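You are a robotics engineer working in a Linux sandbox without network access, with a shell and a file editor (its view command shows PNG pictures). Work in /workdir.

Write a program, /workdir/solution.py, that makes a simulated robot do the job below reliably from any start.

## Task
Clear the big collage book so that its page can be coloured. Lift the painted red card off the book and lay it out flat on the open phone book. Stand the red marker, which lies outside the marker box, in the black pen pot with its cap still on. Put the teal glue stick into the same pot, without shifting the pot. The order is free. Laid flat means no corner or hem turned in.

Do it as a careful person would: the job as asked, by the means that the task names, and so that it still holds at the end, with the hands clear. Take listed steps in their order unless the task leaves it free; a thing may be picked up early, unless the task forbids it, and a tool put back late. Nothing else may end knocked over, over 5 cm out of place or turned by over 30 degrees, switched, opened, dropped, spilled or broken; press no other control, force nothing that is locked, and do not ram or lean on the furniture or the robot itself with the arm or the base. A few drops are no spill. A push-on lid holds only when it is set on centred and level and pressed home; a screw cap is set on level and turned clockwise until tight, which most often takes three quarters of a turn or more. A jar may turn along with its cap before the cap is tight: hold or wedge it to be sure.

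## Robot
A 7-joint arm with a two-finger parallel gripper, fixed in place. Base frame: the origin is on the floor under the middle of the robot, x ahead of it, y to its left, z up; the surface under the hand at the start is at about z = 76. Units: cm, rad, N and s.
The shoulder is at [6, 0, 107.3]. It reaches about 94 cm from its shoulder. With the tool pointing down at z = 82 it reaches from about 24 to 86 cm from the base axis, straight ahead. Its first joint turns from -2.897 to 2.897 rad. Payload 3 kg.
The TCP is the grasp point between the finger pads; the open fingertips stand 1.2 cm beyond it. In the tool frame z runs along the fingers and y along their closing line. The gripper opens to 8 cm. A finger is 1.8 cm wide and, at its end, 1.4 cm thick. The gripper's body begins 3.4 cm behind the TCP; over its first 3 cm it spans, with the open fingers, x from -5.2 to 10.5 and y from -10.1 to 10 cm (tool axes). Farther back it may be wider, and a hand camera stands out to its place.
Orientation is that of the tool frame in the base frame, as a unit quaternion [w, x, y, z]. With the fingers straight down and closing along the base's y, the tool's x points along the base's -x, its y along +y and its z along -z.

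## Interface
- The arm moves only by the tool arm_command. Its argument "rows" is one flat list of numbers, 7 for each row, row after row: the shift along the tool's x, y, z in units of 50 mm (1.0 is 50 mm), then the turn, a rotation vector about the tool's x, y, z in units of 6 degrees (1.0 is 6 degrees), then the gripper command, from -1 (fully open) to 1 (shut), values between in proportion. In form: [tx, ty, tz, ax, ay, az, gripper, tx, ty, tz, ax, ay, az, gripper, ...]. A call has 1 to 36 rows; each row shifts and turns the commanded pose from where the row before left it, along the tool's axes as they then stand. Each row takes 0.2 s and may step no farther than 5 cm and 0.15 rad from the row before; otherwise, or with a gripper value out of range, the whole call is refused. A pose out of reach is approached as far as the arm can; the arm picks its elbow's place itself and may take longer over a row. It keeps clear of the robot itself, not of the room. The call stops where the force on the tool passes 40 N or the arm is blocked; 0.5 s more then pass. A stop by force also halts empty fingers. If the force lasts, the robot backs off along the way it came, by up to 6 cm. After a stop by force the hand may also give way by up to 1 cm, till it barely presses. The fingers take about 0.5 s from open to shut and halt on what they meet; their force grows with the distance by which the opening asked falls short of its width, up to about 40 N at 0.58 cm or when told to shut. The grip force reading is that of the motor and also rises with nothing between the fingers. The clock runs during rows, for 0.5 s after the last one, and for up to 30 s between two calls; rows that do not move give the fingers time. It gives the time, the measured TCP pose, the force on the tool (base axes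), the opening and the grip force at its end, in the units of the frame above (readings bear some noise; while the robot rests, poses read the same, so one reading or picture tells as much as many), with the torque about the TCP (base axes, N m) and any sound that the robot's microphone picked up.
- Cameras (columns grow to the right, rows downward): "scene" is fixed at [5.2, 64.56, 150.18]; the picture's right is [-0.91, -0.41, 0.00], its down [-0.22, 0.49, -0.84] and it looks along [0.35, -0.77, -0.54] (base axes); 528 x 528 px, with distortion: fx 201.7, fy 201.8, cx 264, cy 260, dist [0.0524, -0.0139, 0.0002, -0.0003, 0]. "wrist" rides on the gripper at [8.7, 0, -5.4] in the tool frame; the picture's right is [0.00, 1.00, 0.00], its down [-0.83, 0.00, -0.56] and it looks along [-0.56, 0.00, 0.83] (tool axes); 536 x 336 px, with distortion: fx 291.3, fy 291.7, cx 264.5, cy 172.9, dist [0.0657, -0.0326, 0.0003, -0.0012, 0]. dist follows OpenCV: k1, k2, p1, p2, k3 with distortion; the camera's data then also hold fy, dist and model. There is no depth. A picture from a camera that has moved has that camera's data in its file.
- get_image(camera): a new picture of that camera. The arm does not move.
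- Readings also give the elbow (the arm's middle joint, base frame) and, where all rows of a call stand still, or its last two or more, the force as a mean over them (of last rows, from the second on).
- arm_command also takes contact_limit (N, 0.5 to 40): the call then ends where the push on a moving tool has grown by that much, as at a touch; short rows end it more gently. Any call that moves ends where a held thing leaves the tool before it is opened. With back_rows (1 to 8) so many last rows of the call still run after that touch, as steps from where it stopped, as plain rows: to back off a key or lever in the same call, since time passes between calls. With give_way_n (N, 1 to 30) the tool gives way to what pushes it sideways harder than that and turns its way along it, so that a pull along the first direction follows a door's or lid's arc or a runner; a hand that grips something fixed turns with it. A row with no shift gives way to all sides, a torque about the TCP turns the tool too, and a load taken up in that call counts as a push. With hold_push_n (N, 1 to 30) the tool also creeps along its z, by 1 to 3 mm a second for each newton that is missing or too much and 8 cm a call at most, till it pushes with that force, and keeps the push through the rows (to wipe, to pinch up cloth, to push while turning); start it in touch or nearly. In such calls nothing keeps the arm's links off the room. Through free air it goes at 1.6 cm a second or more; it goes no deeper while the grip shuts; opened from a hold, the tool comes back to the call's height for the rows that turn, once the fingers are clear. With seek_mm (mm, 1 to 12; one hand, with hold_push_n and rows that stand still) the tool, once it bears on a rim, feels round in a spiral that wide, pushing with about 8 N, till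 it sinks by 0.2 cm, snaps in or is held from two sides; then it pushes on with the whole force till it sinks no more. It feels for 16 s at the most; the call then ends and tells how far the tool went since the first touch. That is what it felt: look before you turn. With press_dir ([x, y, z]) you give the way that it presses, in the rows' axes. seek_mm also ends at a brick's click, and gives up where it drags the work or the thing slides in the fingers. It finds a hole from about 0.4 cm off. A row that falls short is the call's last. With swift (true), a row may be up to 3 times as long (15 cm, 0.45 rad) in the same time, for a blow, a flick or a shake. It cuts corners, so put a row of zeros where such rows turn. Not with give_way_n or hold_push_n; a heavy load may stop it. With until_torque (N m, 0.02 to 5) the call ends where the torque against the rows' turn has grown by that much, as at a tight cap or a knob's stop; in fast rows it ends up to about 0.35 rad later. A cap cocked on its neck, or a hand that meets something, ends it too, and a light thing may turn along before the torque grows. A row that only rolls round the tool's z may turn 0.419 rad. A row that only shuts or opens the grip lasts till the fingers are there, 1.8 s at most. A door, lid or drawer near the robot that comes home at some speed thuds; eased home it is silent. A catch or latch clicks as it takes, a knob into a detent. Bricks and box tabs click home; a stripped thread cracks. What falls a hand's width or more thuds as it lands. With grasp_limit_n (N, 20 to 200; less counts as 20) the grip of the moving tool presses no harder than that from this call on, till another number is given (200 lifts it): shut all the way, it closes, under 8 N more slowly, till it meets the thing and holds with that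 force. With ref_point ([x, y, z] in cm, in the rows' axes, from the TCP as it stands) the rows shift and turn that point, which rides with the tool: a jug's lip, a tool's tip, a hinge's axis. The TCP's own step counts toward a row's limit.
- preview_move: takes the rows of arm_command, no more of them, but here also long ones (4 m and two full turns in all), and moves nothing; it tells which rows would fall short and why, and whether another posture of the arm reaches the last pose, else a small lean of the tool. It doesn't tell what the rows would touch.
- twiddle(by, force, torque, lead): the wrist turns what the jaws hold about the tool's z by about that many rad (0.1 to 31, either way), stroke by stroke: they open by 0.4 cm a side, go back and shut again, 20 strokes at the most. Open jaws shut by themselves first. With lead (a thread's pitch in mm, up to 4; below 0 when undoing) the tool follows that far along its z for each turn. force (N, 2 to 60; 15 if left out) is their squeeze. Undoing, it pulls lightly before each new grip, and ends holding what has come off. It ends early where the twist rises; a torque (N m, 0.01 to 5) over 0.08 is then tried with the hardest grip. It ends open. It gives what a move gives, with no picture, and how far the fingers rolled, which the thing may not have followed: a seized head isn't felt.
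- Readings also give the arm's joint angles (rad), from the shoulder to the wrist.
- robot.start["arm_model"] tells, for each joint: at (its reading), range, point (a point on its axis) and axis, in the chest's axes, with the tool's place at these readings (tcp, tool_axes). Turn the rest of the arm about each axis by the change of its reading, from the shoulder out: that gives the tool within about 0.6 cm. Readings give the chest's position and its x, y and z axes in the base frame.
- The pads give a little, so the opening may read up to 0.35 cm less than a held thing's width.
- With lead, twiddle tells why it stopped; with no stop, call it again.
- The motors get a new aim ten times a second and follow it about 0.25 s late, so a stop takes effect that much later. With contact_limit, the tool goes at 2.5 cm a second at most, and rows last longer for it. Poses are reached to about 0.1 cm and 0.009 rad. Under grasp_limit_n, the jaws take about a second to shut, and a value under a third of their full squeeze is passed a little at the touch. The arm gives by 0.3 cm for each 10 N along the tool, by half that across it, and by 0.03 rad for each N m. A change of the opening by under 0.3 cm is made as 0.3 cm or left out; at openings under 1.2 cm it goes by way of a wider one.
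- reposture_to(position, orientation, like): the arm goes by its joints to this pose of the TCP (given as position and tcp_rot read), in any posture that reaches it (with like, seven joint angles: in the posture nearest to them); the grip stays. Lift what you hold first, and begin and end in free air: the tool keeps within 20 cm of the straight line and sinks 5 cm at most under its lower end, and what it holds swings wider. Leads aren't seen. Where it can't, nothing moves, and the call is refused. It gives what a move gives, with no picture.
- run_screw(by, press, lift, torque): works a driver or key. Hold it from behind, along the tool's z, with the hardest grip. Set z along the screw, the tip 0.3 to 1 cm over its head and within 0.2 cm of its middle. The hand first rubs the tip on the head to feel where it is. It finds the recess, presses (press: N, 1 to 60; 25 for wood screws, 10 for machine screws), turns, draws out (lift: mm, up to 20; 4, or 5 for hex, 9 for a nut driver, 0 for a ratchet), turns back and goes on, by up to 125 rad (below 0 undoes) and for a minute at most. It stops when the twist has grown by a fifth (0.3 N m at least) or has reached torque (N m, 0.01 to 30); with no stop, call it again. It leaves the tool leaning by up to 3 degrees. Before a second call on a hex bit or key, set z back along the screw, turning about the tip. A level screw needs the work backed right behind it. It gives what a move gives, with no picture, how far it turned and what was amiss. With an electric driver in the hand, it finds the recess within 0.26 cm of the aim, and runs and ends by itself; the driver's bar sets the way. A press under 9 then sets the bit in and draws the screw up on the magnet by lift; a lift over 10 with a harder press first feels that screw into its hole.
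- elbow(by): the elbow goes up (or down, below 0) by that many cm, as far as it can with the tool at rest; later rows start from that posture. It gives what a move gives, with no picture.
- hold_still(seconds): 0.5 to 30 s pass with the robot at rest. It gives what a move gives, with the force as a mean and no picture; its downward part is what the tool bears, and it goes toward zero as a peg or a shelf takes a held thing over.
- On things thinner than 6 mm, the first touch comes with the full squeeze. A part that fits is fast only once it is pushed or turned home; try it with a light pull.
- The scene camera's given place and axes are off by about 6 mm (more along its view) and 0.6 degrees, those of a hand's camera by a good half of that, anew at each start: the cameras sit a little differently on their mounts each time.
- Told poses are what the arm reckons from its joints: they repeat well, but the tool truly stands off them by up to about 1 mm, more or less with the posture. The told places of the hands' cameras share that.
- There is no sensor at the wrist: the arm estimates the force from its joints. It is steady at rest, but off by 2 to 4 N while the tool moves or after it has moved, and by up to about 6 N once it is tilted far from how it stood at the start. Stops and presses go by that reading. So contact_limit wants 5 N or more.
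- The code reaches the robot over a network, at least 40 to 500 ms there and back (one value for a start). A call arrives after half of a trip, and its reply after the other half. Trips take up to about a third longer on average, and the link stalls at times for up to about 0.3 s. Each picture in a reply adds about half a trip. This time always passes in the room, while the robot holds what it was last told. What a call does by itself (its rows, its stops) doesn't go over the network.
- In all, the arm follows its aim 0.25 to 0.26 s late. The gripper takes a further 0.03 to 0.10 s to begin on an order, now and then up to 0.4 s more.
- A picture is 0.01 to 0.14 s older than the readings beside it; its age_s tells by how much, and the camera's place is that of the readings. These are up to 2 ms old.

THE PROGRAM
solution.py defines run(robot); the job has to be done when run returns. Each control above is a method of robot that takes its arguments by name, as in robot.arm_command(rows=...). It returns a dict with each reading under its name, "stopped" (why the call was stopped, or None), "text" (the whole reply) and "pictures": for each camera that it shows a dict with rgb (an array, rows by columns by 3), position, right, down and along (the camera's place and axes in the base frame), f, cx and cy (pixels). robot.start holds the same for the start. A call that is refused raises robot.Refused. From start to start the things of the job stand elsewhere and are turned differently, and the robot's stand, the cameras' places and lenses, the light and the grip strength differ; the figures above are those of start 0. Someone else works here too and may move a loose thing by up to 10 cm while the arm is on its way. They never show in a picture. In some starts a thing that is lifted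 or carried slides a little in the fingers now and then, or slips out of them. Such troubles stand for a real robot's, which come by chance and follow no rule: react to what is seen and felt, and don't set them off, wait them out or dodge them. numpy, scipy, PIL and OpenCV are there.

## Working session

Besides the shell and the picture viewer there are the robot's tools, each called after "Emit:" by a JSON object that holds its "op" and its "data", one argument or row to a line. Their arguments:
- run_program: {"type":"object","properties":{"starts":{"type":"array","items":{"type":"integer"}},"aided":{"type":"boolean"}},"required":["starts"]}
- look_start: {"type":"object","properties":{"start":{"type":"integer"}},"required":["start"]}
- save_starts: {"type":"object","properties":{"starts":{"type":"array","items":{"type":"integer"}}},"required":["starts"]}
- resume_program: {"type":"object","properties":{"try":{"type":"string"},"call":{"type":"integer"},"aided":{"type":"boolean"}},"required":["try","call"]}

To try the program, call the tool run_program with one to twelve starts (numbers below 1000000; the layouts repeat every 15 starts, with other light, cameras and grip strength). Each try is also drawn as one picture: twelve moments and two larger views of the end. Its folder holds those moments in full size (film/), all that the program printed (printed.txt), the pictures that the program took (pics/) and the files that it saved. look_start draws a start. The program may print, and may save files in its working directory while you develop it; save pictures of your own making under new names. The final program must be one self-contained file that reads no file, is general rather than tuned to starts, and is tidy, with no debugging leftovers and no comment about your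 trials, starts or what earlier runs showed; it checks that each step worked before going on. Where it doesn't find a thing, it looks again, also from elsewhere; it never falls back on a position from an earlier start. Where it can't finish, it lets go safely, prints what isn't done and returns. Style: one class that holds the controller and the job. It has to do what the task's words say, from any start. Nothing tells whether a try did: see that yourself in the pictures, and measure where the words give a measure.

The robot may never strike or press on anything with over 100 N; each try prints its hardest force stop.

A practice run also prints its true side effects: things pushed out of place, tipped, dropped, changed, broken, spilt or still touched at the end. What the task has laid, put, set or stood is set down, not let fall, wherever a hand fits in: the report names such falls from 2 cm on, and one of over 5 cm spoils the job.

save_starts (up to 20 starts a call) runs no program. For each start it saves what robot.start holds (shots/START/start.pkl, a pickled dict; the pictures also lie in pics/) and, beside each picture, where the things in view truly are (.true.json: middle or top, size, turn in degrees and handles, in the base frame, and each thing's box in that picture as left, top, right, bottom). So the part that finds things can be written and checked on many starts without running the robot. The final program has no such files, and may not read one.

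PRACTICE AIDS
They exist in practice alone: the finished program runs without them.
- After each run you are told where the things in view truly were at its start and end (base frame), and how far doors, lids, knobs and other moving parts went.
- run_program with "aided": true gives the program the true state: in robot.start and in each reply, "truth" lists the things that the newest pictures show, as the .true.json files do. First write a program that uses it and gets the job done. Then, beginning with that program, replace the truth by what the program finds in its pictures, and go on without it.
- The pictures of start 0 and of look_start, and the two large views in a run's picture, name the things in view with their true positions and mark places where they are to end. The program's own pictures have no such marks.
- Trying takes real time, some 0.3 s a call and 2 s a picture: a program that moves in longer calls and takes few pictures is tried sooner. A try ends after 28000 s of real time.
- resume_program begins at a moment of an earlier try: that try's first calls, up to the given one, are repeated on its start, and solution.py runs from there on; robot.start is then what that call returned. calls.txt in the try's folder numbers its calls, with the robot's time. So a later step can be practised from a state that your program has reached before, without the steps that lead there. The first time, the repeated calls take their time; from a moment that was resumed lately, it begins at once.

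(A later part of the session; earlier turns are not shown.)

```bash
cd /workdir; cat src/c_look.py src/d_see.py src/e_card.py
```

```text
    # ---------------------------------------------------------------- the camera

    def look(self, target, distance, heading=None, aside=0.0):
        """A picture of a place, taken from above or, if that is far out, from nearer the robot."""
        bearing = heading_of(target)
        slant = np.clip(np.hypot(*target[:2]) + 0.6 * distance - 82, 0.0, 26.0) * 1.5
        ray = toward(bearing) * np.sin(np.radians(slant)) - UP * np.cos(np.radians(slant))
        lean = Rotation.from_rotvec(toward(bearing - 90) * np.radians(slant)).as_matrix()
        wanted = bearing if heading is None else heading
        for way in (wanted, wanted - 180, bearing, bearing + 60, bearing - 60):
            rotation = lean @ tool(way, -SIGHT)
            place = target - ray * distance - rotation @ CAMERA + rotation[:, 1] * aside
            posture, spare = self.posture(place, rotation)
            if spare < 0.1:
                continue
            near = np.abs(posture - self.joints).max() < 1.2
            if not (near and self.aim[0][2] > DESK + 16 and self.move(place, rotation)):
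                self.travel(place, rotation, posture)
            break
        return self.snap()

    @staticmethod
    def white_balance(rgb):
        """Gains that give the dark desk, which fills much of the first picture, its own colour."""
        pixels = cv2.blur(rgb, (7, 7)).reshape(-1, 3) + 1.0
        hues = pixels / pixels.mean(1, keepdims=True)
        hue = np.median(hues[pixels.mean(1) <= np.percentile(pixels.mean(1), 40)], 0)
        unlike = np.linalg.norm(hues - hue, axis=1)
        desk = np.median(pixels[unlike <= np.percentile(unlike, 25)], 0) - 1
        gains = DESK_COLOUR / np.maximum(desk, 1)
        return np.float32(np.clip(gains / gains[1], 0.8, 1.25) * np.clip(gains[1], 0.6, 1.6))

    def snap(self):
        """A picture of the hand's camera, with how much each pixel is like each tint."""
        picture = dict(self.robot.get_image(camera="wrist")["pictures"]["wrist"])
        logs = np.log(cv2.GaussianBlur(picture["rgb"] * self.gains, (0, 0), 0.6) + 6)
        r, g, b = cv2.split(logs)
        light, warm, blue = (r + g + b) / 3, r - g, b - (r + g) / 2
        around = cv2.medianBlur(np.uint8(light * 40), 41) / np.float32(40)
        tints = {
            "red": ramp(warm + np.minimum(b - g, 0), 0.2, 0.5),
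            "teal": ramp(warm, -0.25, -0.45) * ramp(b - g, -0.15, -0.05),
            "green": ramp(warm, -0.08, -0.17) * ramp(b - g, -0.05, -0.12) * ramp(b - g, -0.5, -0.4),
            "pale": (ramp(abs(warm - 0.06), 0.27, 0.15) * ramp(abs(blue + 0.1), 0.32, 0.18)
                     * ramp(light, 4.15, 4.5)),
            "dark": ramp(light, 4.5, 4.1) * ramp(warm, 0.6, 0.3),
            "black": ramp(around - light, 0.1, 0.35) * ramp(light, 4.4, 4.0) * ramp(warm, 0.4, 0.2)}
        tints["red or pale"] = np.minimum(tints["red"] + tints["pale"], 1)
        tints.update({"not " + name: 1 - tint for name, tint in list(tints.items())})
        rows, columns = np.indices(light.shape)
        fingers = ((rows > picture["cy"] + 0.24 * picture["fy"])
                   & (abs(columns - picture["cx"]) > (self.width / 2 - 0.45) * picture["f"] / 9.3))
        picture["tints"] = {name: np.where(fingers, np.float32(np.nan), tint)
                            for name, tint in {**tints, "blue": blue}.items()}
        picture["logs"], picture["hand"] = logs, (self.position, self.rotation)
        picture["position"] = picture["position"] + self.camera_error @ [picture["right"], picture["down"]]
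        return picture

    @staticmethod
    def pixels(picture, points):
        """The columns and rows at which points show in a picture."""
        axes = np.float32([picture["right"], picture["down"], picture["along"]])
        x, y, z = np.tensordot(axes, np.float32(points - picture["position"]), (1, -1))
        x, y = x / np.maximum(z, 1e-3), y / np.maximum(z, 1e-3)
        k1, k2, p1, p2, k3 = picture["dist"]
        rr = np.minimum(x * x + y * y, 2)
        bulge = 1 + rr * (k1 + rr * (k2 + rr * k3))
        column = picture["f"] * (x * bulge + 2 * p1 * x * y + p2 * (rr + 2 * x * x)) + picture["cx"]
        row = picture["fy"] * (y * bulge + 2 * p2 * x * y + p1 * (rr + 2 * y * y)) + picture["cy"]
        return np.float32(column), np.float32(row)

    def top_view(self, picture, names, centre, heading, half, scale):
        """Tints on a level grid, NaN where unseen: rows run along the heading, columns to its left."""
        along, across = (np.arange(-count, count + 1)[:, None] * scale for count in half)
        grid = (centre + along * toward(heading))[:, None] + across * toward(heading + 90)
        columns, rows = self.pixels(picture, grid)
        return {name: cv2.remap(picture["tints"][name], columns, rows, cv2.INTER_LINEAR, borderValue=np.nan)
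                for name in names}

    def match(self, picture, patches, centre, reach, scale, headings, unseen=0.3):
        """Where patches fit best within reach of a place: (fit from 0 to 1, place, heading)."""
        cells = np.round(np.array([patch[1:5] for patch in patches]) / scale).astype(int)
        steps = int(reach / scale)
        margin = np.abs(cells[:, :2]).max() + 1, np.abs(cells[:, 2:]).max() + 1
        weights = sum(patch[5] for patch in patches)
        best = (0.0, centre, 0.0)
        for heading in headings:
            view = self.top_view(picture, {patch[0] for patch in patches}, centre, heading,
                                 np.add(margin, steps), scale)
            sums = {name: cv2.integral(np.nan_to_num(tint, nan=unseen)) for name, tint in view.items()}
            total = 0.0
            for (name, *_, weight), (u0, u1, v0, v1) in zip(patches, cells):
                a, b, c, d = (sums[name][margin[0] + u:, margin[1] + v:][:2 * steps + 1, :2 * steps + 1]
                              for u in (u0, u1) for v in (v0, v1))
                share = (a - b - c + d) / ((u1 - u0) * (v1 - v0))
                total = total + np.log(np.float32(0.05 + 0.95 * share)) * (weight / weights)
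            u, v = np.array(np.unravel_index(total.argmax(), total.shape)) - steps - 0.5
            if np.exp(total.max()) > best[0]:
                place = centre + (toward(heading) * u + toward(heading + 90) * v) * scale
                best = float(np.exp(total.max())), place, float(heading)
        return best

    def match_pot(self, picture, centre, reach, scale):
        """The pot shows as a dark disc and a thin rim, both less blue than what lies round them."""
        steps, margin = int(reach / scale), int(5 / scale) + 1
        floor, rim = (self.top_view(picture, ("blue", "dark"), centre + UP * lift, 0,
                                    (steps + margin,) * 2, scale)
                      for lift in (0, POT_HEIGHT - POT_FLOOR - 0.15))

        def ring(view, name, radius, way):
            u, v = margin + np.round(toward(way)[:2] * radius / scale).astype(int)
            return view[name][u:u + 2 * steps + 1, v:v + 2 * steps + 1]

        total, ways = 0.0, np.arange(0, 360, 7.5)
        for way in ways:
            edge = ring(floor, "blue", 4.5, way) - ring(floor, "blue", 3.4, way)
            beside = np.minimum(ring(rim, "blue", 3.3, way), ring(rim, "blue", 4.3, way))
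            ridge = beside - ring(rim, "blue", 3.8, way)
            total += np.nan_to_num(np.tanh(edge / 0.1) * ring(floor, "dark", 3.2, way))
            total += np.nan_to_num(np.tanh(np.maximum(ridge, 0) / 0.1) * ring(rim, "dark", 3.8, way))
        total = cv2.GaussianBlur(total, (0, 0), 0.1 / scale)
        u, v = np.array(np.unravel_index(total.argmax(), total.shape)) - steps
        return float(total.max()) / (2 * len(ways)), centre + np.array([u, v, 0]) * scale, 0.0

    def spot(self, name, picture, centre, reach):
        """The best place for a thing within reach of a centre: (fit, place, heading)."""
        if name == "pot":
            return self.match_pot(picture, self.match_pot(picture, centre, reach, 0.2)[1], 1.0, 0.05)
        patches = LOOKS[name]["patches"]
        scale, step = (0.3, 6) if name in STICKS else (0.4, 4)
        _, place, heading = self.match(picture, patches, centre, reach, scale, np.arange(0, 360, step))
        return self.refine(name, picture, place, heading)

    def refine(self, name, picture, place, heading, unseen=0.3):
        for reach, scale, turns in ((1.2, 0.1, np.arange(-6, 7, 1.5)), (0.3, 0.05, np.arange(-1, 1.1, 0.5))):
            fit, place, heading = self.match(picture, LOOKS[name]["patches"], place, reach, scale,
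                                             heading + turns, unseen)
        return fit, place, heading

    def level(self, name, place):
        """The place at the height that the thing's patches would have there."""
        ground = DESK if name in (*BOOKS, "pot") else self.ground(place)
        return np.array([*place[:2], ground + LOOKS[name]["height"]])

    def survey(self, distance, bearing):
        """Looks over a part of the desk and notes where things seem to be."""
        middle = toward(bearing) * distance + UP * DESK
        picture = self.look(middle, 48)
        for name, looks in LOOKS.items():
            fit, place, heading = self.spot(name, picture, middle + UP * looks["height"], 45)
            if fit > max(looks["hint"], self.glimpses.get(name, [0])[0]):
                self.glimpses[name] = fit, place, heading

    def inspect(self, name, place, heading):
        """Looks closely where a thing is thought to be; notes and tells whether it is there."""
        looks = LOOKS[name]
        for again in range(3):
            # The picture's long side goes along the thing's.
            way = {"card": heading + 90, "collage book": heading, "phone book": heading}.get(name)
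            if way is not None:
                way = heading_of(place) + wrapped(2 * (way - heading_of(place))) / 2
            target = self.level(name, place)
            self.picture = self.look(target, looks["distance"], way, 10.0 * (self.opening == 0))
            fit, place, heading = self.spot(name, self.picture, target, 14)
            centred = np.linalg.norm(self.level(name, place) - target) < 3
            if centred and fit > looks["least"]:
                self.places[name] = place, heading
                return True
            if fit < looks["hint"] or centred and again:
                break
        self.places.pop(name, None)
        return False

    def find(self, name):
        """The place and heading of a thing, looked at afresh and sought if need be."""
        if name in self.places and self.inspect(name, *self.places[name]):
            return self.places[name]
        for view in [None, *SURVEY]:
            if view:
                self.survey(*view)
            if name in self.glimpses and self.inspect(name, *self.glimpses.pop(name)[1:]):
                return self.places[name]
        raise RuntimeError(f"the {name} is nowhere to be seen")

    def confirm(self, name):
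        """A last look from where the hand is; tells whether the thing is still in its place."""
        fit, place, heading = self.refine(name, self.snap(), *self.places[name], unseen=0.85)
        if fit < LOOKS[name]["least"] or np.linalg.norm(place - self.places[name][0]) > 1.4:
            return False
        if name in STICKS:
            self.places[name] = place, heading
        return True

    def calibrate(self):
        """Finds how far the camera sits off its told place, by seeing the pot from two sides."""
        pot, _ = self.find("pot")
        first = self.picture
        second = self.look(pot, LOOKS["pot"]["distance"], heading_of(pot) + 90)
        fit, again, _ = self.spot("pot", second, pot, 3)
        frames = [np.array([picture["right"][:2], picture["down"][:2]]).T for picture in (first, second)]
        error = np.linalg.lstsq(frames[0] - frames[1], (again - pot)[:2], rcond=0.3)[0]
        if fit > LOOKS["pot"]["least"] and np.linalg.norm(error) < 0.9:
            self.camera_error += error
            self.places["pot"] = pot + [*frames[0] @ error, 0], 0.0

    # ---------------------------------------------------------------- the card

    def card_edge(self, heading):
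        """The card's edge that faces against a heading: its middle, the way in, the card's depth."""
        centre, card_heading = self.places["card"]
        quarters = round(wrapped(heading - card_heading) / 90)
        inward, depth = card_heading + 90 * quarters, CARD_SIZE[quarters % 2]
        return centre - toward(inward) * depth / 2, inward, depth

    def push_card(self, heading, distance, sideways=0.0):
        """Slides the card along a heading with both fingertips behind its edge, never on it."""
        edge, inward, _ = self.card_edge(heading)
        start = edge - toward(inward) * 1.7 - toward(inward + 90) * sideways / 4.5
        start[2] = self.ground(start)
        outward = inward + 180 * round(wrapped(heading_of(start) - inward) / 180)
        for lean in range(0, 30, 4):
            rotation = tool(outward, lean)
            corner = rotation @ [0.9, 0, TIP]
            place = start - toward(outward) * 0.9 - corner
            posture = self.safe_posture(place, rotation, 0.25)
            if posture is not None:
                break
        self.set_jaws(OPEN)
        if posture is None or not self.travel(place + UP * 8, rotation, posture):
            raise RuntimeError("the card's edge is out of reach")
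        if not self.confirm("card"):
            return
        self.move(place + UP * 0.6)
        if not self.touch_down(place[2] - 0.8):
            raise RuntimeError("the fingers found no page beside the card")
        pressing = dict(step=0.25, hold_push_n=3, press_dir=(rotation.T @ -UP).tolist())
        self.move(self.position + toward(inward) * 0.8, rotation, **pressing)
        start, strokes = self.position, int(distance / 3) + 1
        for share in np.arange(1, strokes + 1) / strokes:
            goal = start + (toward(heading) * distance + toward(heading + 90) * sideways) * share
            rotation = tool(outward + wrapped(heading - inward) * share, lean)
            if not self.move([*goal[:2], self.position[2]], rotation, **pressing):
                break
        centre, card_heading = self.places["card"]
        self.places["card"] = centre + (self.position - start) * [1, 1, 0], card_heading
        self.shift(UP * 3 - toward(heading) * 0.4, step=1.0)
        self.rise()

    def overhang(self):
        """How far the middle of the card's near edge stands out over the collage book's."""
        edge, _, _ = self.card_edge(self.places["collage book"][1])
        return -self.local("collage book", edge)[0]

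    @staticmethod
    def scoop_pose(contact, heading, roll, opening, flipped):
        """The pose in which the lower finger's pad, pointing along a heading, is at a place."""
        rotation = tool(heading - 90, 0, -roll)
        place = contact + rotation[:, 1] * opening / 2 - rotation[:, 2] * (TIP - 0.8)
        return place, rotation @ HALF_TURN if flipped else rotation, opening

    def plan_scoop(self):
        """A way to get a finger under the card's overhanging edge that keeps clear of the rest."""
        edge, inward, depth = self.card_edge(self.places["collage book"][1])
        limit = CARD_SIZE.sum() / 2 - depth / 2 - 3
        choices = [(aside, skew, flipped) for aside in np.arange(-limit, limit + 0.1, 0.5)
                   for skew in (0, -7, 7, -14, 14) for flipped in (False, True)]
        for aside, skew, flipped in sorted(choices, key=lambda c: abs(c[0]) + 0.35 * abs(c[1])):
            contact = np.array([*(edge + toward(inward + 90) * aside)[:2], PAGE - 0.08])
            heading = inward + skew
            under = [self.scoop_pose(contact + toward(heading) * on, heading, 50.5, OPEN, flipped)
                     for on in (-1.3, 0.4)]
            hinge = contact + toward(heading) * 0.4 + toward(inward) * depth
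            raised = [self.scoop_pose(hinge + (UP * np.sin(np.radians(tilt)) - toward(inward)
                                               * np.cos(np.radians(tilt))) * depth,
                                      heading, 50.5 + 1.5 * tilt, OPEN, flipped) for tilt in range(1, 11)]
            if all(self.room(place + self.body @ rotation.T, ("pot", *STICKS)) > 1.2
                   for place, rotation, _ in (*under, raised[-1])):
                posture = self.safe_posture(*under[0][:2])
                if posture is not None:
                    return under, raised, posture, (aside, skew, flipped, heading, depth)
        raise RuntimeError("there is no room to get under the card")

    def holds_card(self):
        return 0.04 < self.width < 0.6

    def lift_card(self):
        """Takes the card by its overhanging edge; returns how it is held, or None."""
        under, raised, posture, hold = self.plan_scoop()
        place, rotation, _ = under[0]
        self.set_jaws(OPEN)
        if not self.travel(place + UP * 12, rotation, posture):
            raise RuntimeError("the card's edge is out of reach")
        if not self.confirm("card"):
            return None
        if not (self.move(place + UP * 1.5, contact_limit=8) and self.move(place, step=0.3)
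                and self.follow(under[1:], step=0.3) and self.follow(raised)):
            self.shift(-toward(hold[3]) * 1.5, step=0.5)
            return None
        self.set_jaws(0)
        if self.holds_card():
            self.move([*self.aim[0][:2], DESK + 19], step=0.8)
        return hold if self.holds_card() else None

    def page_middle(self):
        """The middle of the phone book's open page, and the heading from its spine across it."""
        centre, heading = self.places["phone book"]
        return np.array([*(centre + toward(heading) * SPINE_WIDTH / 2)[:2], PHONE_PAGE]), heading

    def lay_card(self, aside, skew, flipped, heading, depth):
        """Sets the card's far edge on the phone book, then lowers the near edge on one finger."""
        middle, across = self.page_middle()
        inward = across if depth == CARD_SIZE.min() else across + 90
        hinge = middle + toward(inward) * (depth / 2 - 0.5) + toward(inward + 90) * aside

        def near_edge(tilt):
            tilt = np.radians(tilt)
            return hinge + UP * 0.1 + (UP * np.sin(tilt) - toward(inward) * np.cos(tilt)) * depth

        start = self.aim[0] + self.aim[1][:, 2] * (TIP - 0.8)
        way = np.array([*near_edge(41)[:2], start[2]]) - start
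        swing = wrapped(inward + skew - heading)
        carry = [self.scoop_pose(start + way * share, heading + swing * share, 65.5 - 5.5 * share, 0, flipped)
                 for share in np.linspace(0, 1, 25)[1:]]
        heading = inward + skew
        if not (self.follow(carry) and self.holds_card()):
            return
        self.follow([self.scoop_pose(near_edge(41) + UP * 0.3, heading, 60, 0, flipped)], step=0.6)
        self.set_jaws(OPEN, rows=8)
        self.follow([self.scoop_pose(near_edge(tilt), heading, 40 + (tilt - 9.5) * 1.38, OPEN, flipped)
                     for tilt in np.linspace(24, 9.5, 12)])
        self.shift(-toward(heading) * 2.5, step=0.3)

    def card_is_laid(self):
        """Whether the card lies flat on the phone book's page, with all of its corners."""
        if "phone book" not in self.places:
            return False
        centre, heading = self.find("card")
        middle, across = self.page_middle()
        corners = centre + np.array([toward(heading) * u + toward(heading + 90) * v
                                     for u in (-CARD_SIZE[0] / 2, CARD_SIZE[0] / 2)
                                     for v in (-CARD_SIZE[1] / 2, CARD_SIZE[1] / 2)])
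        return (np.abs(((corners - middle) @ turn("z", across))[:, :2]) < PHONE_PAGE_SIZE / 2 + 0.5).all()

    def find_books(self):
        book, _ = self.find("collage book")
        centre, heading = self.find("phone book")
        if toward(heading) @ (centre - book) < 0:
            self.places["phone book"] = centre, heading + 180

    def move_card(self):
        if not set(BOOKS) <= set(self.places):
            self.find_books()
            self.find("card")
        if self.ground(self.places["card"][0]) < PAGE:
            raise RuntimeError("it lies where no finger gets under it")
        for _ in range(3):
            short = OVERHANG - self.overhang()
            if short < 0.7:
                break
            self.push_card(self.places["collage book"][1] + 180, short, short * 0.5)
            self.find("card")
        else:
            raise RuntimeError("the card does not slide")
        self.find("pot")
        hold = self.lift_card()
        if hold:
            self.lay_card(*hold)
            self.places["card"] = self.page_middle()[0], self.places["card"][1] + 90
```

```bash
cd /workdir; cat dev/build.sh; ls dev; cat dev/plan_test.py; ls runs | tail -30; for s in 74 77 83; do echo == $s; grep -v "^ *$" runs/027_start$s/log.txt | cut -c1-160 | grep -n -i -E "X |error|room|stop|reach|missed" | head -20; done
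```

```text
#!/bin/bash
cd /workdir; cat src/a_head.py src/a2_patterns.py src/b0_init.py src/b_arm.py src/b2_clear.py src/c_look.py src/d_see.py src/e_card.py src/f_sticks.py > final.py
if [ "$1" = final ]; then cp final.py solution.py; else
(cat final.py; echo "TRACE='refine follow travel calibrate push_card plan_scoop lift_card lay_card card_is_laid plan_grasp pick_stick plan_release glue_is_in marker_is_in in_hand behind_mesh enter_pot'.split()"; echo "def DEV(job): job.work()"; [ -n "$1" ] && cat dev/$1; cat dev/wrap.py) > solution.py; fi; python3 -m py_compile solution.py
build.sh
collect.py
e1.py
e10.py
e11.py
e12.py
e13.py
e14.py
e2.py
e3.py
e4.py
e5.py
e6.py
e7.py
e8.py
e9.py
fo.py
hv.py
in_hand_outline.py
kin.py
lg.sh
lib.py
m.png
mk.sh
mont.py
o1.txt
o2.txt
o28.txt
o50.txt
o75.txt
off.py
plan_test.py
pm.py
pt.py
s.png
show.sh
sm.py
src_023
sub.py
t1.py
t10.py
t11.py
t12.py
t2.py
t3.py
t4.py
t5.py
t6.py
t7.py
t8.py
t9.py
tab.py
vis.py
w.png
wrap.py
import sys,pickle,time,numpy as np
sys.path.insert(0,'/workdir'); from final import *
np.set_printoptions(precision=2,suppress=True,linewidth=170)
class R: start=pickle.load(open('/workdir/shots/0/start.pkl','rb'))
POTS=[(32.3,12.5),(36.4,29.1),(27.3,40),(31.1,18.4),(28.1,29.7),(36.9,39.6),(35.4,17.7),(38.2,45.7),(41.1,17.2),(41.1,26.5),(35.3,18.2),(39.7,47.5),(45.8,15.8),(30.3,19.2),(39.7,27.4)]
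def scene(k):
    j=Job(R); o=np.array([*{0:(5,-15),2:(0,-5),3:(0,-5),4:(0,10),12:(5,-5),14:(0,5)}.get(k,(0,0)),0])
    j.places={n:(np.array(p)+o,h) for n,(p,h) in {'card':([54.9,35,78.2],90),'collage book':([51.4,38.8,78.15],1),'phone book':([65.1,15.55,77],-90),'glue stick':([83.6,23.9,77.3],63),'marker':([42.3,55,76.9],180)}.items()}
    j.places['pot']=np.array([*POTS[k],76.4]),0; return j
if __name__=='__main__':
  for k in map(int,sys.argv[2:]):
    j=scene(k); t=time.time(); s=f'{k} scoop {np.array(j.plan_scoop()[-1][:3])}'
    for n in STICKS:
        g,op,q=j.plan_grasp(n); p,Rm=j.grasp_pose(n,*g); c,h=j.places[n]; d=toward(h)*g[1]
        foot=Rm.T@(np.array([*c[:2],p[2]-1.5+STICKS[n]['radius']])+d*STICKS[n]['half']-p); d=Rm.T@d
        pv=turn('y',-float(sys.argv[1])); foot=pv@foot; d=pv@d; hd,P,Q,q2=j.plan_release(n,foot,d,[]); F=P+Q@foot-j.places['pot'][0]
        s+=f' | {g} {op} z {P[2]:.1f} foot {F} tilt {np.degrees(np.arccos(-(Q@d)[2])):.0f} head {heading_of(Q[:,2]):.0f}'
        j.places.pop(n); j.glue_in_pot=lambda F=F:np.linspace(j.places['pot'][0]+[*F[:2],.8],j.places['pot'][0]+[*F[:2],8],15)
    print(s.replace('np.float64',''),round(time.time()-t,1))
023_start66
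023_start67
023_start68
023_start69
023_start70
023_start71
023_start72
023_start73
024_start66
024_start70
024_start74
024_start75
024_start76
024_start77
024_start78
024_start79
024_start80
024_start81
024_start82
024_start83
025_start74
025_start79
025_start83
026_start74
026_start78
026_start83
027_start74
027_start77
027_start79
027_start83
== 74
11:   stop 27 arm_command [82.35, 26.64, 77.8] [0.2, -0.5, 0.0] stopped in row 14: the force on the tool changed by as much as was ask
14:   stop 36 arm_command [42.02, -8.06, 77.56] [-2.6, -0.5, 0.3] stopped in row 14: the force on the tool changed by as much as was ask
21:   stop 50 arm_command [41.89, -7.7, 77.51] [-0.8, -1.8, 2.1] stopped in row 15: the force on the tool changed by as much as was ask
25:   stop 69 arm_command [42.02, -7.68, 77.54] [-1.0, 1.7, -0.3] stopped in row 4: the force on the tool passed its limit at 40 N (the 
27:   stop 94 arm_command [42.11, -7.76, 77.62] [-1.0, -0.2, 1.7] stopped in row 20: the force on the tool changed by as much as was ask
34:   stop 108 arm_command [42.19, -7.58, 77.25] [-0.5, -0.6, -0.2] stopped in row 15: the force on the tool changed by as much as was ask
38:   stop 136 arm_command [42.18, -7.58, 81.29] [-1.6, -2.0, -1.3] stopped in row 5: the held thing left the tool; the commanded pose is 
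44:   stop 150 arm_command [41.83, -6.27, 77.24] [-1.0, -0.3, 0.3] stopped in row 15: the force on the tool changed by as much as was ask
47:   stop 161 arm_command [41.76, -6.19, 96.68] [0.3, -0.5, 0.2] stopped in row 5: the held thing left the tool; the commanded pose is 
63:   stop 194 arm_command [34.93, -8.35, 77.48] [-2.8, -2.0, -0.4] stopped in row 15: the force on the tool changed by as much as was ask
66:   stop 200 reposture_to [40.83, -6.27, 106.12] [0.6, -1.9, -1.2] the held thing left the tool; the commanded pose is now the measured o
77:446s c215 pick_stick (glue stick) RAISED RuntimeError('the glue stick is out of reach')
82:468s c224 pick_stick (glue stick) RAISED RuntimeError('the glue stick is out of reach')
87:487s c232 pick_stick (glue stick) RAISED RuntimeError('the glue stick is out of reach')
92:   stop 244 arm_command [36.36, 15.49, 77.53] [-2.0, -0.6, 1.1] stopped in row 15: the force on the tool changed by as much as was ask
97:   stop 253 arm_command [41.8, -8.08, 77.63] [0.1, -0.8, 0.6] stopped in row 10: the force on the tool changed by as much as was ask
104:   stop 267 arm_command [46.53, -6.61, 77.23] [-1.3, -0.2, 2.4] stopped in row 15: the force on the tool changed by as much as was ask
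107:   stop 289 arm_command [46.45, -6.63, 81.59] [-1.0, 0.4, -2.6] stopped in row 5: the held thing left the tool; the commanded pose is 
113:   stop 302 arm_command [48.07, -6.23, 77.26] [-2.7, -2.2, 1.0] stopped in row 15: the force on the tool changed by as much as was ask
115:   stop 307 arm_command [48.08, -6.28, 94.98] [-2.5, -2.1, -1.8] stopped in row 4: the held thing left the tool; the commanded pose is 
== 77
11:   stop 27 arm_command [82.26, 16.24, 77.8] [-0.4, 1.4, 0.3] stopped in row 14: the force on the tool changed by as much as was ask
14:   stop 36 arm_command [41.97, -7.95, 77.55] [-0.7, 2.7, 1.2] stopped in row 15: the force on the tool changed by as much as was ask
21:   stop 50 arm_command [42.02, -7.82, 77.51] [-0.1, 1.7, -1.1] stopped in row 14: the force on the tool changed by as much as was ask
24:   stop 63 arm_command [42.25, -7.75, 77.54] [-1.7, 2.7, 0.5] stopped in row 4: the force on the tool passed its limit at 40 N (the 
26:   stop 95 arm_command [42.16, -7.94, 77.63] [-1.9, 2.6, 0.5] stopped in row 20: the force on the tool changed by as much as was ask
32:   stop 109 arm_command [41.92, -7.89, 77.18] [-1.1, -1.2, 1.2] stopped in row 16: the force on the tool changed by as much as was ask
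40:   stop 167 arm_command [42.08, -7.89, 77.48] [-0.7, -0.6, -0.3] stopped in row 15: the force on the tool changed by as much as was ask
48:   stop 225 arm_command [42.23, -7.81, 77.48] [-0.9, 1.6, 1.9] stopped in row 15: the force on the tool changed by as much as was ask
55:   stop 283 arm_command [42.22, -7.35, 77.25] [0.8, -1.4, 1.2] stopped in row 14: the force on the tool passed its limit at 40 N (the
63:   stop 341 arm_command [42.67, -7.08, 77.45] [-1.5, 0.7, 2.5] stopped in row 16: the force on the tool changed by as much as was ask
66:   stop 385 arm_command [42.81, -7.18, 77.62] [-0.9, 1.2, 0.5] stopped in row 20: the force on the tool changed by as much as was ask
73:713s c396 pick_stick (marker) RAISED RuntimeError('the marker has been moved')
77:730s c406 pick_stick (marker) RAISED RuntimeError('the marker has been moved')
81:746s c416 pick_stick (marker) RAISED RuntimeError('the marker has been moved')
86:   stop 429 arm_command [46.43, 49.69, 77.67] [0.4, 0.9, 2.5] stopped in row 11: the force on the tool changed by as much as was ask
89:   stop 438 arm_command [34.08, -16.12, 77.47] [0.0, -0.2, 1.4] stopped in row 15: the force on the tool changed by as much as was ask
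91:   stop 439 arm_command [33.92, -15.98, 77.44] [-0.9, 1.3, 1.2] stopped in row 4: the force on the tool passed its limit at 40 N (the 
98:   stop 452 arm_command [34.7, -16.44, 77.51] [0.8, 1.1, 1.3] stopped in row 15: the force on the tool changed by as much as was ask
102:   stop 496 arm_command [34.77, -16.54, 77.87] [-0.5, 2.6, -1.3] stopped in row 20: the force on the tool changed by as much as was ask
== 83
11:   stop 27 arm_command [82.5, 21.25, 77.83] [-0.3, 0.6, 1.2] stopped in row 12: the force on the tool changed by as much as was ask
13:   stop 32 arm_command [82.4, 21.27, 93.4] [-0.7, 0.5, -0.1] stopped in row 4: the held thing left the tool; the commanded pose is 
20:67s c40 plan_grasp (glue stick) RAISED RuntimeError('there is no room to take the glue stick')
21:67s c40 pick_stick (glue stick) RAISED RuntimeError('there is no room to take the glue stick')
23:73s c44 plan_grasp (glue stick) RAISED RuntimeError('there is no room to take the glue stick')
24:73s c44 pick_stick (glue stick) RAISED RuntimeError('there is no room to take the glue stick')
26:80s c48 plan_grasp (glue stick) RAISED RuntimeError('there is no room to take the glue stick')
27:80s c48 pick_stick (glue stick) RAISED RuntimeError('there is no room to take the glue stick')
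30:87s c52 plan_grasp (glue stick) RAISED RuntimeError('there is no room to take the glue stick')
31:87s c52 pick_stick (glue stick) RAISED RuntimeError('there is no room to take the glue stick')
33:93s c56 plan_grasp (glue stick) RAISED RuntimeError('there is no room to take the glue stick')
34:93s c56 pick_stick (glue stick) RAISED RuntimeError('there is no room to take the glue stick')
36:100s c60 plan_grasp (glue stick) RAISED RuntimeError('there is no room to take the glue stick')
37:100s c60 pick_stick (glue stick) RAISED RuntimeError('there is no room to take the glue stick')
40:106s c64 plan_grasp (glue stick) RAISED RuntimeError('there is no room to take the glue stick')
41:106s c64 pick_stick (glue stick) RAISED RuntimeError('there is no room to take the glue stick')
43:112s c68 plan_grasp (glue stick) RAISED RuntimeError('there is no room to take the glue stick')
44:112s c68 pick_stick (glue stick) RAISED RuntimeError('there is no room to take the glue stick')
46:117s c72 plan_grasp (glue stick) RAISED RuntimeError('there is no room to take the glue stick')
47:117s c72 pick_stick (glue stick) RAISED RuntimeError('there is no room to take the glue stick')
```

```bash
cd /workdir; sed -n 60,92p <(grep -v "^ *$" runs/027_start74/log.txt | cut -c1-260); echo; sed -n 66,84p <(grep -v "^ *$" runs/027_start77/log.txt | cut -c1-260); cat dev/wrap.py; cat dev/lg.sh
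```

```text
382s c186 p26 spot glue stick (0.83 [32.5  -8.6  77.15] 191.00)
382s c186 p26 plan_grasp (glue stick) -> ((-2.30 1 20) 4.20 [-0.33  0.2   0.07  2.79 -0.35  0.5  -0.12]) 
390s c191 p27 refine (glue stick pic [32.5  -8.6  77.15] 191.00) -> (0.85 [32.69 -8.64 77.15] 191.00) 
   stop 194 arm_command [34.93, -8.35, 77.48] [-2.8, -2.0, -0.4] stopped in row 15: the force on the tool changed by as much as was ask
398s c194 p27 follow  -> False ([34.93 -8.35 77.48] 4.20)
404s c199 p28 pick_stick (glue stick) -> (pic [6.05 0.   2.69] [0.94 0.   0.34]) ([ 34.83  -8.27 105.91] 1.83)
   stop 200 reposture_to [40.83, -6.27, 106.12] [0.6, -1.9, -1.2] the held thing left the tool; the commanded pose is now the measured o
   SOUND 200 None
408s c200 p28 travel ([42.   -8.   85.34] M [ 0.21  0.32 -0.29  2.63  2.06  0.25  0.71]) -> False ([ 40.83  -6.27 106.12] 0.00)
      TRUE teal glue stick [38.3, 16.8, 77.0] 127.0 90  in tool 
416s c205 p29 spot glue stick (0.40 [48.45  4.22 77.15] 168.50)
419s p30 survey (68, 25) {'card': 0.85, 'collage book': 0.9, 'phone book': 0.91, 'pot': 0.63, 'marker': 0.87}
426s p31 survey (42, 30) {'card': 0.85, 'collage book': 0.9, 'phone book': 0.91, 'pot': 0.63, 'marker': 0.87, 'glue stick': 0.82}
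433s c211 p32 spot glue stick (0.84 [38.31 16.97 77.15] 216.50)
433s c211 p32 plan_grasp (glue stick) -> ((2.30 -1 20) 4.20 [-0.64  0.47  0.78  2.65 -2.45  0.21 -1.3 ]) 
446s c215 p32 follow  -> False ([36.46 15.68 86.88] 4.20)
446s c215 p32 travel ([36.46 15.6  84.46] M [-0.64  0.47  0.78  2.65 -2.45  0.21 -1.3 ]) -> False ([36.46 15.68 86.88] 4.20)
446s c215 pick_stick (glue stick) RAISED RuntimeError('the glue stick is out of reach')
458s c220 p33 spot glue stick (0.84 [38.28 16.98 77.15] 216.00)
458s c220 p33 plan_grasp (glue stick) -> ((2.30 -1 20) 4.20 [ 1.2   0.34 -0.52  2.66  2.46  0.21  0.8 ]) 
468s c224 p33 follow  -> False ([ 36.7   15.79 105.98] 4.20)
468s c224 p33 travel ([36.42 15.62 84.46] M [ 1.2   0.34 -0.52  2.66  2.46  0.21  0.8 ]) -> False ([ 36.7   15.79 105.98] 4.20)
468s c224 pick_stick (glue stick) RAISED RuntimeError('the glue stick is out of reach')
476s c228 p34 spot glue stick (0.84 [38.31 16.97 77.15] 216.50)
476s c228 p34 plan_grasp (glue stick) -> ((2.30 -1 20) 4.20 [ 1.19  0.34 -0.51  2.65  2.45  0.21  0.79]) 
487s c232 p34 follow  -> False ([ 36.69  15.69 106.03] 4.20)
487s c232 p34 travel ([36.46 15.6  84.46] M [ 1.19  0.34 -0.51  2.65  2.45  0.21  0.79]) -> False ([ 36.69  15.69 106.03] 4.20)
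487s c232 pick_stick (glue stick) RAISED RuntimeError('the glue stick is out of reach')
LEAN glue stick 20 .TXXX
495s c236 p35 spot glue stick (0.84 [38.28 16.98 77.15] 216.50)
495s c236 p35 plan_grasp (glue stick) -> ((2.30 -1 34) 4.20 [-1.29  1.02  1.05  2.8  -2.67  0.61 -1.7 ]) 
505s c241 p36 refine (glue stick pic [38.28 16.98 77.15] 216.50) -> (0.84 [38.31 16.98 77.15] 217.00) 
   stop 244 arm_command [36.36, 15.49, 77.53] [-2.0, -0.6, 1.1] stopped in row 15: the force on the tool changed by as much as was ask

   stop 385 arm_command [42.81, -7.18, 77.62] [-0.9, 1.2, 0.5] stopped in row 20: the force on the tool changed by as much as was ask
694s c385 p26 follow  -> False ([42.81 -7.18 77.62] 1.81)
LEAN glue stick 20 .......
      TRUE teal glue stick [45.7, -6.6, 77.0] 103.0 90  in tool 
705s c391 p27 spot marker (0.89 [42.07 49.79 76.9 ] 177.50)
705s c391 p27 plan_grasp (marker) -> ((3.80 -1 19) 3.70 [ 0.81  0.63  0.19  2.04 -0.96  0.48 -1.27]) 
713s c396 p28 refine (marker pic [42.07 49.79 76.9 ] 177.50) -> (0.76 [41.79 49.68 76.9 ] 176.00) 
713s c396 pick_stick (marker) RAISED RuntimeError('the marker has been moved')
721s c401 p29 spot marker (0.89 [42.09 49.8  76.9 ] 177.50)
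721s c401 p29 plan_grasp (marker) -> ((3.80 -1 19) 3.70 [ 0.81  0.63  0.19  2.04 -0.96  0.48 -1.27]) 
730s c406 p30 refine (marker pic [42.09 49.8  76.9 ] 177.50) -> (0.77 [41.81 49.7  76.9 ] 176.00) 
730s c406 pick_stick (marker) RAISED RuntimeError('the marker has been moved')
738s c411 p31 spot marker (0.89 [42.11 49.82 76.9 ] 178.00)
738s c411 p31 plan_grasp (marker) -> ((3.80 -1 19) 3.70 [ 0.81  0.63  0.19  2.04 -0.97  0.48 -1.28]) 
746s c416 p32 refine (marker pic [42.11 49.82 76.9 ] 178.00) -> (0.77 [41.77 49.67 76.9 ] 176.00) 
746s c416 pick_stick (marker) RAISED RuntimeError('the marker has been moved')
LEAN marker 35 XXX
755s c421 p33 spot marker (0.89 [42.08 49.79 76.9 ] 178.00)
755s c421 p33 plan_grasp (marker) -> ((-3.80 1 11) 3.70 [0.83 0.76 0.04 1.74 0.18 0.78 0.76]) 


# ---- development wrapper
import pickle, traceback
np.set_printoptions(precision=2, suppress=True, linewidth=200)
def log(*a):
    with open('log.txt', 'a') as f: print(*a, file=f)
class Link:
    def __init__(s, r): s.r = r; s.start = r.start; s.Refused = r.Refused; s.t = 0; s.calls = 0; s.n = 0; s.T = {}; s.seen(r.start)
    def seen(s, o):
        for t in o.get('truth') or []:
            n = t['name']; c = t.get('centre')
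            if n in ('red marker', 'teal glue stick', 'pen pot', 'painted red card', 'old phone book', 'big glue book', 'green cutting mat') and n in s.T and np.linalg.norm(np.subtract(c, s.T[n]['centre'])) > 0.15:
                j = s.job; log('      TRUE', n, c, t.get('yaw', ''), t.get('tilt', ''), t.get('own_corners', ''), 'in tool', j.rotation.T @ (c - j.position) if j.opening == 0 else '')
            s.T[n] = t
    def __getattr__(s, k):
        def f(**a):
            s.calls += 1; o = getattr(s.r, k)(**a); s.t = o.get('time_s', s.t)
            if o.get('stopped'): log('   stop', s.calls, k, o['position'], o['force'], o['stopped'][:70])
            if 'sound' in o or 'heard' in o.get('text', ''): log('   SOUND', s.calls, o.get('sound'))
            if k == 'get_image':
                s.seen(o); j = s.job; pickle.dump((o['pictures'][a['camera']], j.position, j.rotation, dict(s.T), j.width), open(f'p{s.n:02d}.pkl', 'wb')); s.n += 1
            return o
        return f
def brief(x):
    if isinstance(x, (tuple, list)): return '(' + ' '.join(brief(v) for v in x[:8]) + ')'
    if isinstance(x, np.ndarray): return str(x) if x.ndim == 1 else 'M'
    if isinstance(x, dict): return 'pic'
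    return f'{x:.2f}' if isinstance(x, float) else str(x)[:40]
def traced(name):
    fn = getattr(Job, name)
    def g(self, *a, **k):
        try: r = fn(self, *a, **k)
        except Exception as e: log(f'{self.robot.t:.0f}s c{self.robot.calls}', name, brief(a), 'RAISED', repr(e)); raise
        if name == 'refine' and not k and self.surveying: return r
        if name in ('follow', 'travel') and r: return r
        extra = self.camera_error if name == 'calibrate' else (self.position, self.width) if name in ('follow', 'travel', 'lift_card', 'pick_stick') else ''
        log(f'{self.robot.t:.0f}s c{self.robot.calls} p{self.robot.n - 1}', name, '' if name == 'follow' else brief(a), '->', brief(r[-1] if name == 'plan_scoop' else r), brief(extra)); return r
    setattr(Job, name, g)
Job.surveying = False
_survey, _spot = Job.survey, Job.spot
def survey(self, *a):
    self.surveying = True; _survey(self, *a); self.surveying = False; log(f'{self.robot.t:.0f}s p{self.robot.n - 1} survey', a, {k: round(v[0], 2) for k, v in self.glimpses.items()})
def spot(self, name, *a):
    was = self.surveying; self.surveying = True; r = _spot(self, name, *a); self.surveying = was
    if not was: log(f'{self.robot.t:.0f}s c{self.robot.calls} p{self.robot.n - 1} spot', name, brief(r))
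    return r
Job.survey, Job.spot = survey, spot
for _n in TRACE:
    if hasattr(Job, _n): traced(_n)
def run(robot):
    link = Link(robot); job = Job(link); link.job = job
    DEV(job)
#!/bin/bash
# brief log
for d in "$@"; do echo "== $d"; grep -v -E "survey|follow  -> False|spot (pot|phone|collage)|^      TRUE (teal|red)" $d/log.txt | sed -e 's/  */ /g' -e 's/stopped in row.*//' -e 's/ M \[.*\])/)/' -e 's/(\(card\|marker\|glue stick\) pic [^)]*)/\1/' -e 's/\[\[.*\]\]//' | cut -c1-130; done
```

```bash
cd /workdir; dev/lg.sh runs/024_start76 | cut -c1-230 | tail -70; ls runs/024_start76; cat runs/024_start76/calls.txt | sed -n 60,140p | cut -c1-140
```

```text
== runs/024_start76
27s c12 p4 calibrate () -> None [-0.07 0.01]
33s c16 p5 spot marker (0.93 [42.33 54.99 76.9 ] 179.50)
44s c24 p8 spot card (0.86 [65.04 38.46 78.2 ] 90.50)
51s c29 p9 refine card -> (0.85 [64.96 38.58 78.2 ] 91.50) 
 stop 31 arm_command [73.77, 39.62, 79.39] [-1.9, 0.0, 2.8] 
72s c38 p9 push_card (181.00 10.24 5.12) -> None 
73s c40 p10 spot card (0.88 [54.75 34.43 78.2 ] 91.00)
76s c42 p11 plan_scoop () -> (5.00 0 False 1.00 14.20) 
85s c47 p12 refine card -> (0.87 [54.82 34.71 78.2 ] 90.00) 
102s c53 p12 lift_card () -> (5.00 0 False 1.00 14.20) ([49.43 39.25 95.04] 0.13)
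119s c58 p12 lay_card (5.00 0 False 1.00 14.20) -> None 
126s c63 p13 spot card (0.88 [64.77 14.58 77.05] 353.00)
126s c63 p13 card_is_laid () -> True 
133s c67 p15 spot glue stick (0.87 [83.73 24.13 77.15] 63.50)
133s c67 p15 plan_grasp (glue stick) -> ((-2.30 1 42) 3.30 [ 0.29 1.09 -0.09 1.25 1.22 0.64 1.33]) 
142s c72 p16 refine glue stick -> (0.87 [83.54 24.03 77.15] 63.00) 
 stop 75 arm_command [82.59, 21.87, 77.81] [-3.8, -2.6, 0.4] 
 stop 80 arm_command [82.62, 21.82, 94.38] [-2.5, -3.5, -0.7] 
 SOUND 80 None
155s c80 p17 pick_stick (glue stick) -> (pic [ 4.5 -0. 4.94] [ 0.74 -0. 0.67]) ([82.62 21.82 94.38] 0.00)
160s c84 in_hand glue stick RAISED RuntimeError('the glue stick slipped out of the fingers')
160s c84 enter_pot (glue stick (pic [ 4.5 -0. 4.94] [ 0.74 -0. 0.67]) ()) RAISED RuntimeError('the glue stick slipped out of the f
172s c93 p21 glue_is_in () -> False 
178s c97 p23 spot glue stick (0.95 [87.66 11.94 77.15] 241.50)
180s c99 p24 spot glue stick (0.89 [87.86 12.03 77.15] 240.50)
180s c99 p24 plan_grasp (glue stick) -> ((0.80 -1 42) 4.20 [0.03 1.2 0.05 1.05 0.95 0.7 1.44]) 
190s c104 p25 refine glue stick -> (0.89 [87.68 11.88 77.15] 239.50) 
 stop 107 arm_command [87.36, 11.06, 77.83] [-3.8, -1.8, -0.8] 
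203s c112 p26 pick_stick (glue stick) -> (pic [ 3.44 -0. 3.94] [ 0.74 -0. 0.67]) ([ 87.36 11.17 105.99] 1.86)
207s c115 p27 in_hand glue stick -> ([3.26 0. 4.11] [ 0.73 -0. 0.68]) 
207s c115 p27 plan_release (glue stick [3.26 0. 4.11] [ 0.73 -0. 0.68] ()) -> (105 [36.13 29.62 85.89]) 
 stop 117 reposture_to [34.32, 40.08, 106.31] [-0.2, -0.9, 4.6] the held thing left the tool; the commanded pose is now the measur
 SOUND 117 None
211s c117 p27 travel ([36.13 29.62 97.69]) -> False ([ 34.32 40.08 106.31] 0.00)
211s c117 p27 enter_pot (glue stick (pic [ 3.44 -0. 3.94] [ 0.74 -0. 0.67]) (105)) -> False 
212s c119 in_hand glue stick RAISED RuntimeError('the glue stick slipped out of the fingers')
212s c119 enter_pot (glue stick (pic [ 3.44 -0. 3.94] [ 0.74 -0. 0.67]) (105)) RAISED RuntimeError('the glue stick slipped out of 
223s c128 p31 glue_is_in () -> False 
229s c132 p33 spot glue stick (0.42 [75.25 25. 77.15] -0.50)
246s c138 p36 spot glue stick (0.88 [30.18 35.19 77.15] 229.50)
246s c138 plan_grasp (glue stick) RAISED RuntimeError('there is no room to take the glue stick')
246s c138 pick_stick (glue stick) RAISED RuntimeError('there is no room to take the glue stick')
257s c146 p39 glue_is_in () -> False 
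261s c150 p41 spot glue stick (0.89 [30.18 35.16 77.15] 229.50)
261s c150 plan_grasp (glue stick) RAISED RuntimeError('there is no room to take the glue stick')
261s c150 pick_stick (glue stick) RAISED RuntimeError('there is no room to take the glue stick')
271s c158 p44 glue_is_in () -> False 
275s c162 p46 spot glue stick (0.89 [30.14 35.16 77.15] 229.50)
275s c162 plan_grasp (glue stick) RAISED RuntimeError('there is no room to take the glue stick')
275s c162 pick_stick (glue stick) RAISED RuntimeError('there is no room to take the glue stick')
286s c170 p49 glue_is_in () -> False 
290s c174 p51 spot glue stick (0.88 [30.17 35.16 77.15] 229.50)
290s c174 plan_grasp (glue stick) RAISED RuntimeError('there is no room to take the glue stick')
290s c174 pick_stick (glue stick) RAISED RuntimeError('there is no room to take the glue stick')
302s c182 p54 glue_is_in () -> False 
307s c186 p56 spot marker (0.93 [42.31 54.97 76.9 ] 179.50)
307s c186 p56 plan_grasp (marker) -> ((-3.80 1 11) 3.70 [0.85 0.87 0.07 1.52 0.13 0.87 0.82]) 
315s c191 p57 refine marker -> (0.85 [42.48 54.99 76.9 ] 178.50) 
 stop 194 arm_command [46.31, 55.01, 77.4] [-0.9, -0.4, 1.0] 
329s c199 p58 pick_stick (marker) -> (pic [10.42 -0. 2.67] [ 0.98 -0. 0.19]) ([ 46.47 54.98 106.04] 1.47)
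331s c201 p59 in_hand marker -> ([10.4 0. 2.57] [ 0.98 -0. 0.18]) 
331s c201 p59 plan_release (marker [10.4 0. 2.57] [ 0.98 -0. 0.18] ()) -> (105 [36.44 28.46 87.38]) 
339s c205 p60 in_hand marker -> ([10.46 -0. 2.67] [ 0.98 -0. 0.19]) 
348s c208 p61 behind_mesh marker -> True 
348s c208 p61 enter_pot (marker (pic [10.42 -0. 2.67] [ 0.98 -0. 0.19]) ()) -> True 
366s c219 p63 marker_is_in () -> True 
370s c221 p64 spot card (0.88 [64.78 14.56 77.05] 353.00)
370s c221 p64 card_is_laid () -> True 
calls.txt
film
film.png
log.txt
p00.pkl
p01.pkl
p02.pkl
p03.pkl
p04.pkl
p05.pkl
p06.pkl
p07.pkl
p08.pkl
p09.pkl
p10.pkl
p11.pkl
p12.pkl
p13.pkl
p14.pkl
p15.pkl
p16.pkl
p17.pkl
p18.pkl
p19.pkl
p20.pkl
p21.pkl
p22.pkl
p23.pkl
p24.pkl
p25.pkl
p26.pkl
p27.pkl
p28.pkl
p29.pkl
p30.pkl
p31.pkl
p32.pkl
p33.pkl
p34.pkl
p35.pkl
p36.pkl
p37.pkl
p38.pkl
p39.pkl
p40.pkl
p41.pkl
p42.pkl
p43.pkl
p44.pkl
p45.pkl
p46.pkl
p47.pkl
p48.pkl
p49.pkl
p50.pkl
p51.pkl
p52.pkl
p53.pkl
p54.pkl
p55.pkl
p56.pkl
p57.pkl
p58.pkl
p59.pkl
p60.pkl
p61.pkl
p62.pkl
p63.pkl
p64.pkl
pics
printed.txt
solution.py
60 122.0 s arm_command
61 125.3 s reposture_to
62 126.3 s arm_command
63 126.5 s get_image
64 129.1 s arm_command
65 129.3 s get_image
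66 133.2 s arm_command
67 133.4 s get_image
68 135.9 s arm_command
69 137.2 s arm_command
70 140.3 s reposture_to
71 142.4 s arm_command
72 142.6 s get_image
73 143.6 s arm_command
74 146.2 s arm_command
75 149.6 s arm_command
76 150.4 s arm_command
77 151.9 s arm_command
78 152.1 s get_image
79 153.9 s arm_command
80 155.2 s arm_command
81 156.5 s arm_command
82 159.3 s reposture_to
83 160.4 s arm_command
84 160.6 s get_image
85 162.5 s arm_command
86 163.6 s arm_command
87 165.4 s arm_command
88 166.8 s arm_command
89 166.9 s get_image
90 169.3 s arm_command
91 169.5 s get_image
92 172.5 s arm_command
93 172.7 s get_image
94 174.3 s arm_command
95 174.5 s get_image
96 177.7 s arm_command
97 177.9 s get_image
98 179.8 s arm_command
99 180.0 s get_image
100 183.2 s arm_command
101 184.6 s arm_command
102 187.8 s reposture_to
103 189.9 s arm_command
104 190.1 s get_image
105 191.1 s arm_command
106 193.7 s arm_command
107 196.8 s arm_command
108 197.7 s arm_command
109 199.2 s arm_command
110 199.4 s get_image
111 201.2 s arm_command
112 203.3 s arm_command
113 206.2 s reposture_to
114 207.3 s arm_command
115 207.5 s get_image
116 209.8 s arm_command
117 211.1 s reposture_to
118 212.4 s arm_command
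119 212.6 s get_image
120 214.6 s arm_command
121 215.7 s arm_command
122 217.6 s arm_command
123 218.9 s arm_command
124 219.2 s get_image
125 220.8 s arm_command
126 221.0 s get_image
127 223.2 s arm_command
128 223.4 s get_image
129 225.1 s arm_command
130 225.2 s get_image
131 229.4 s arm_command
132 229.6 s get_image
133 232.6 s arm_command
134 232.9 s get_image
135 239.5 s arm_command
136 239.7 s get_image
137 245.9 s arm_command
138 246.1 s get_image
139 247.9 s arm_command
140 249.2 s arm_command
```

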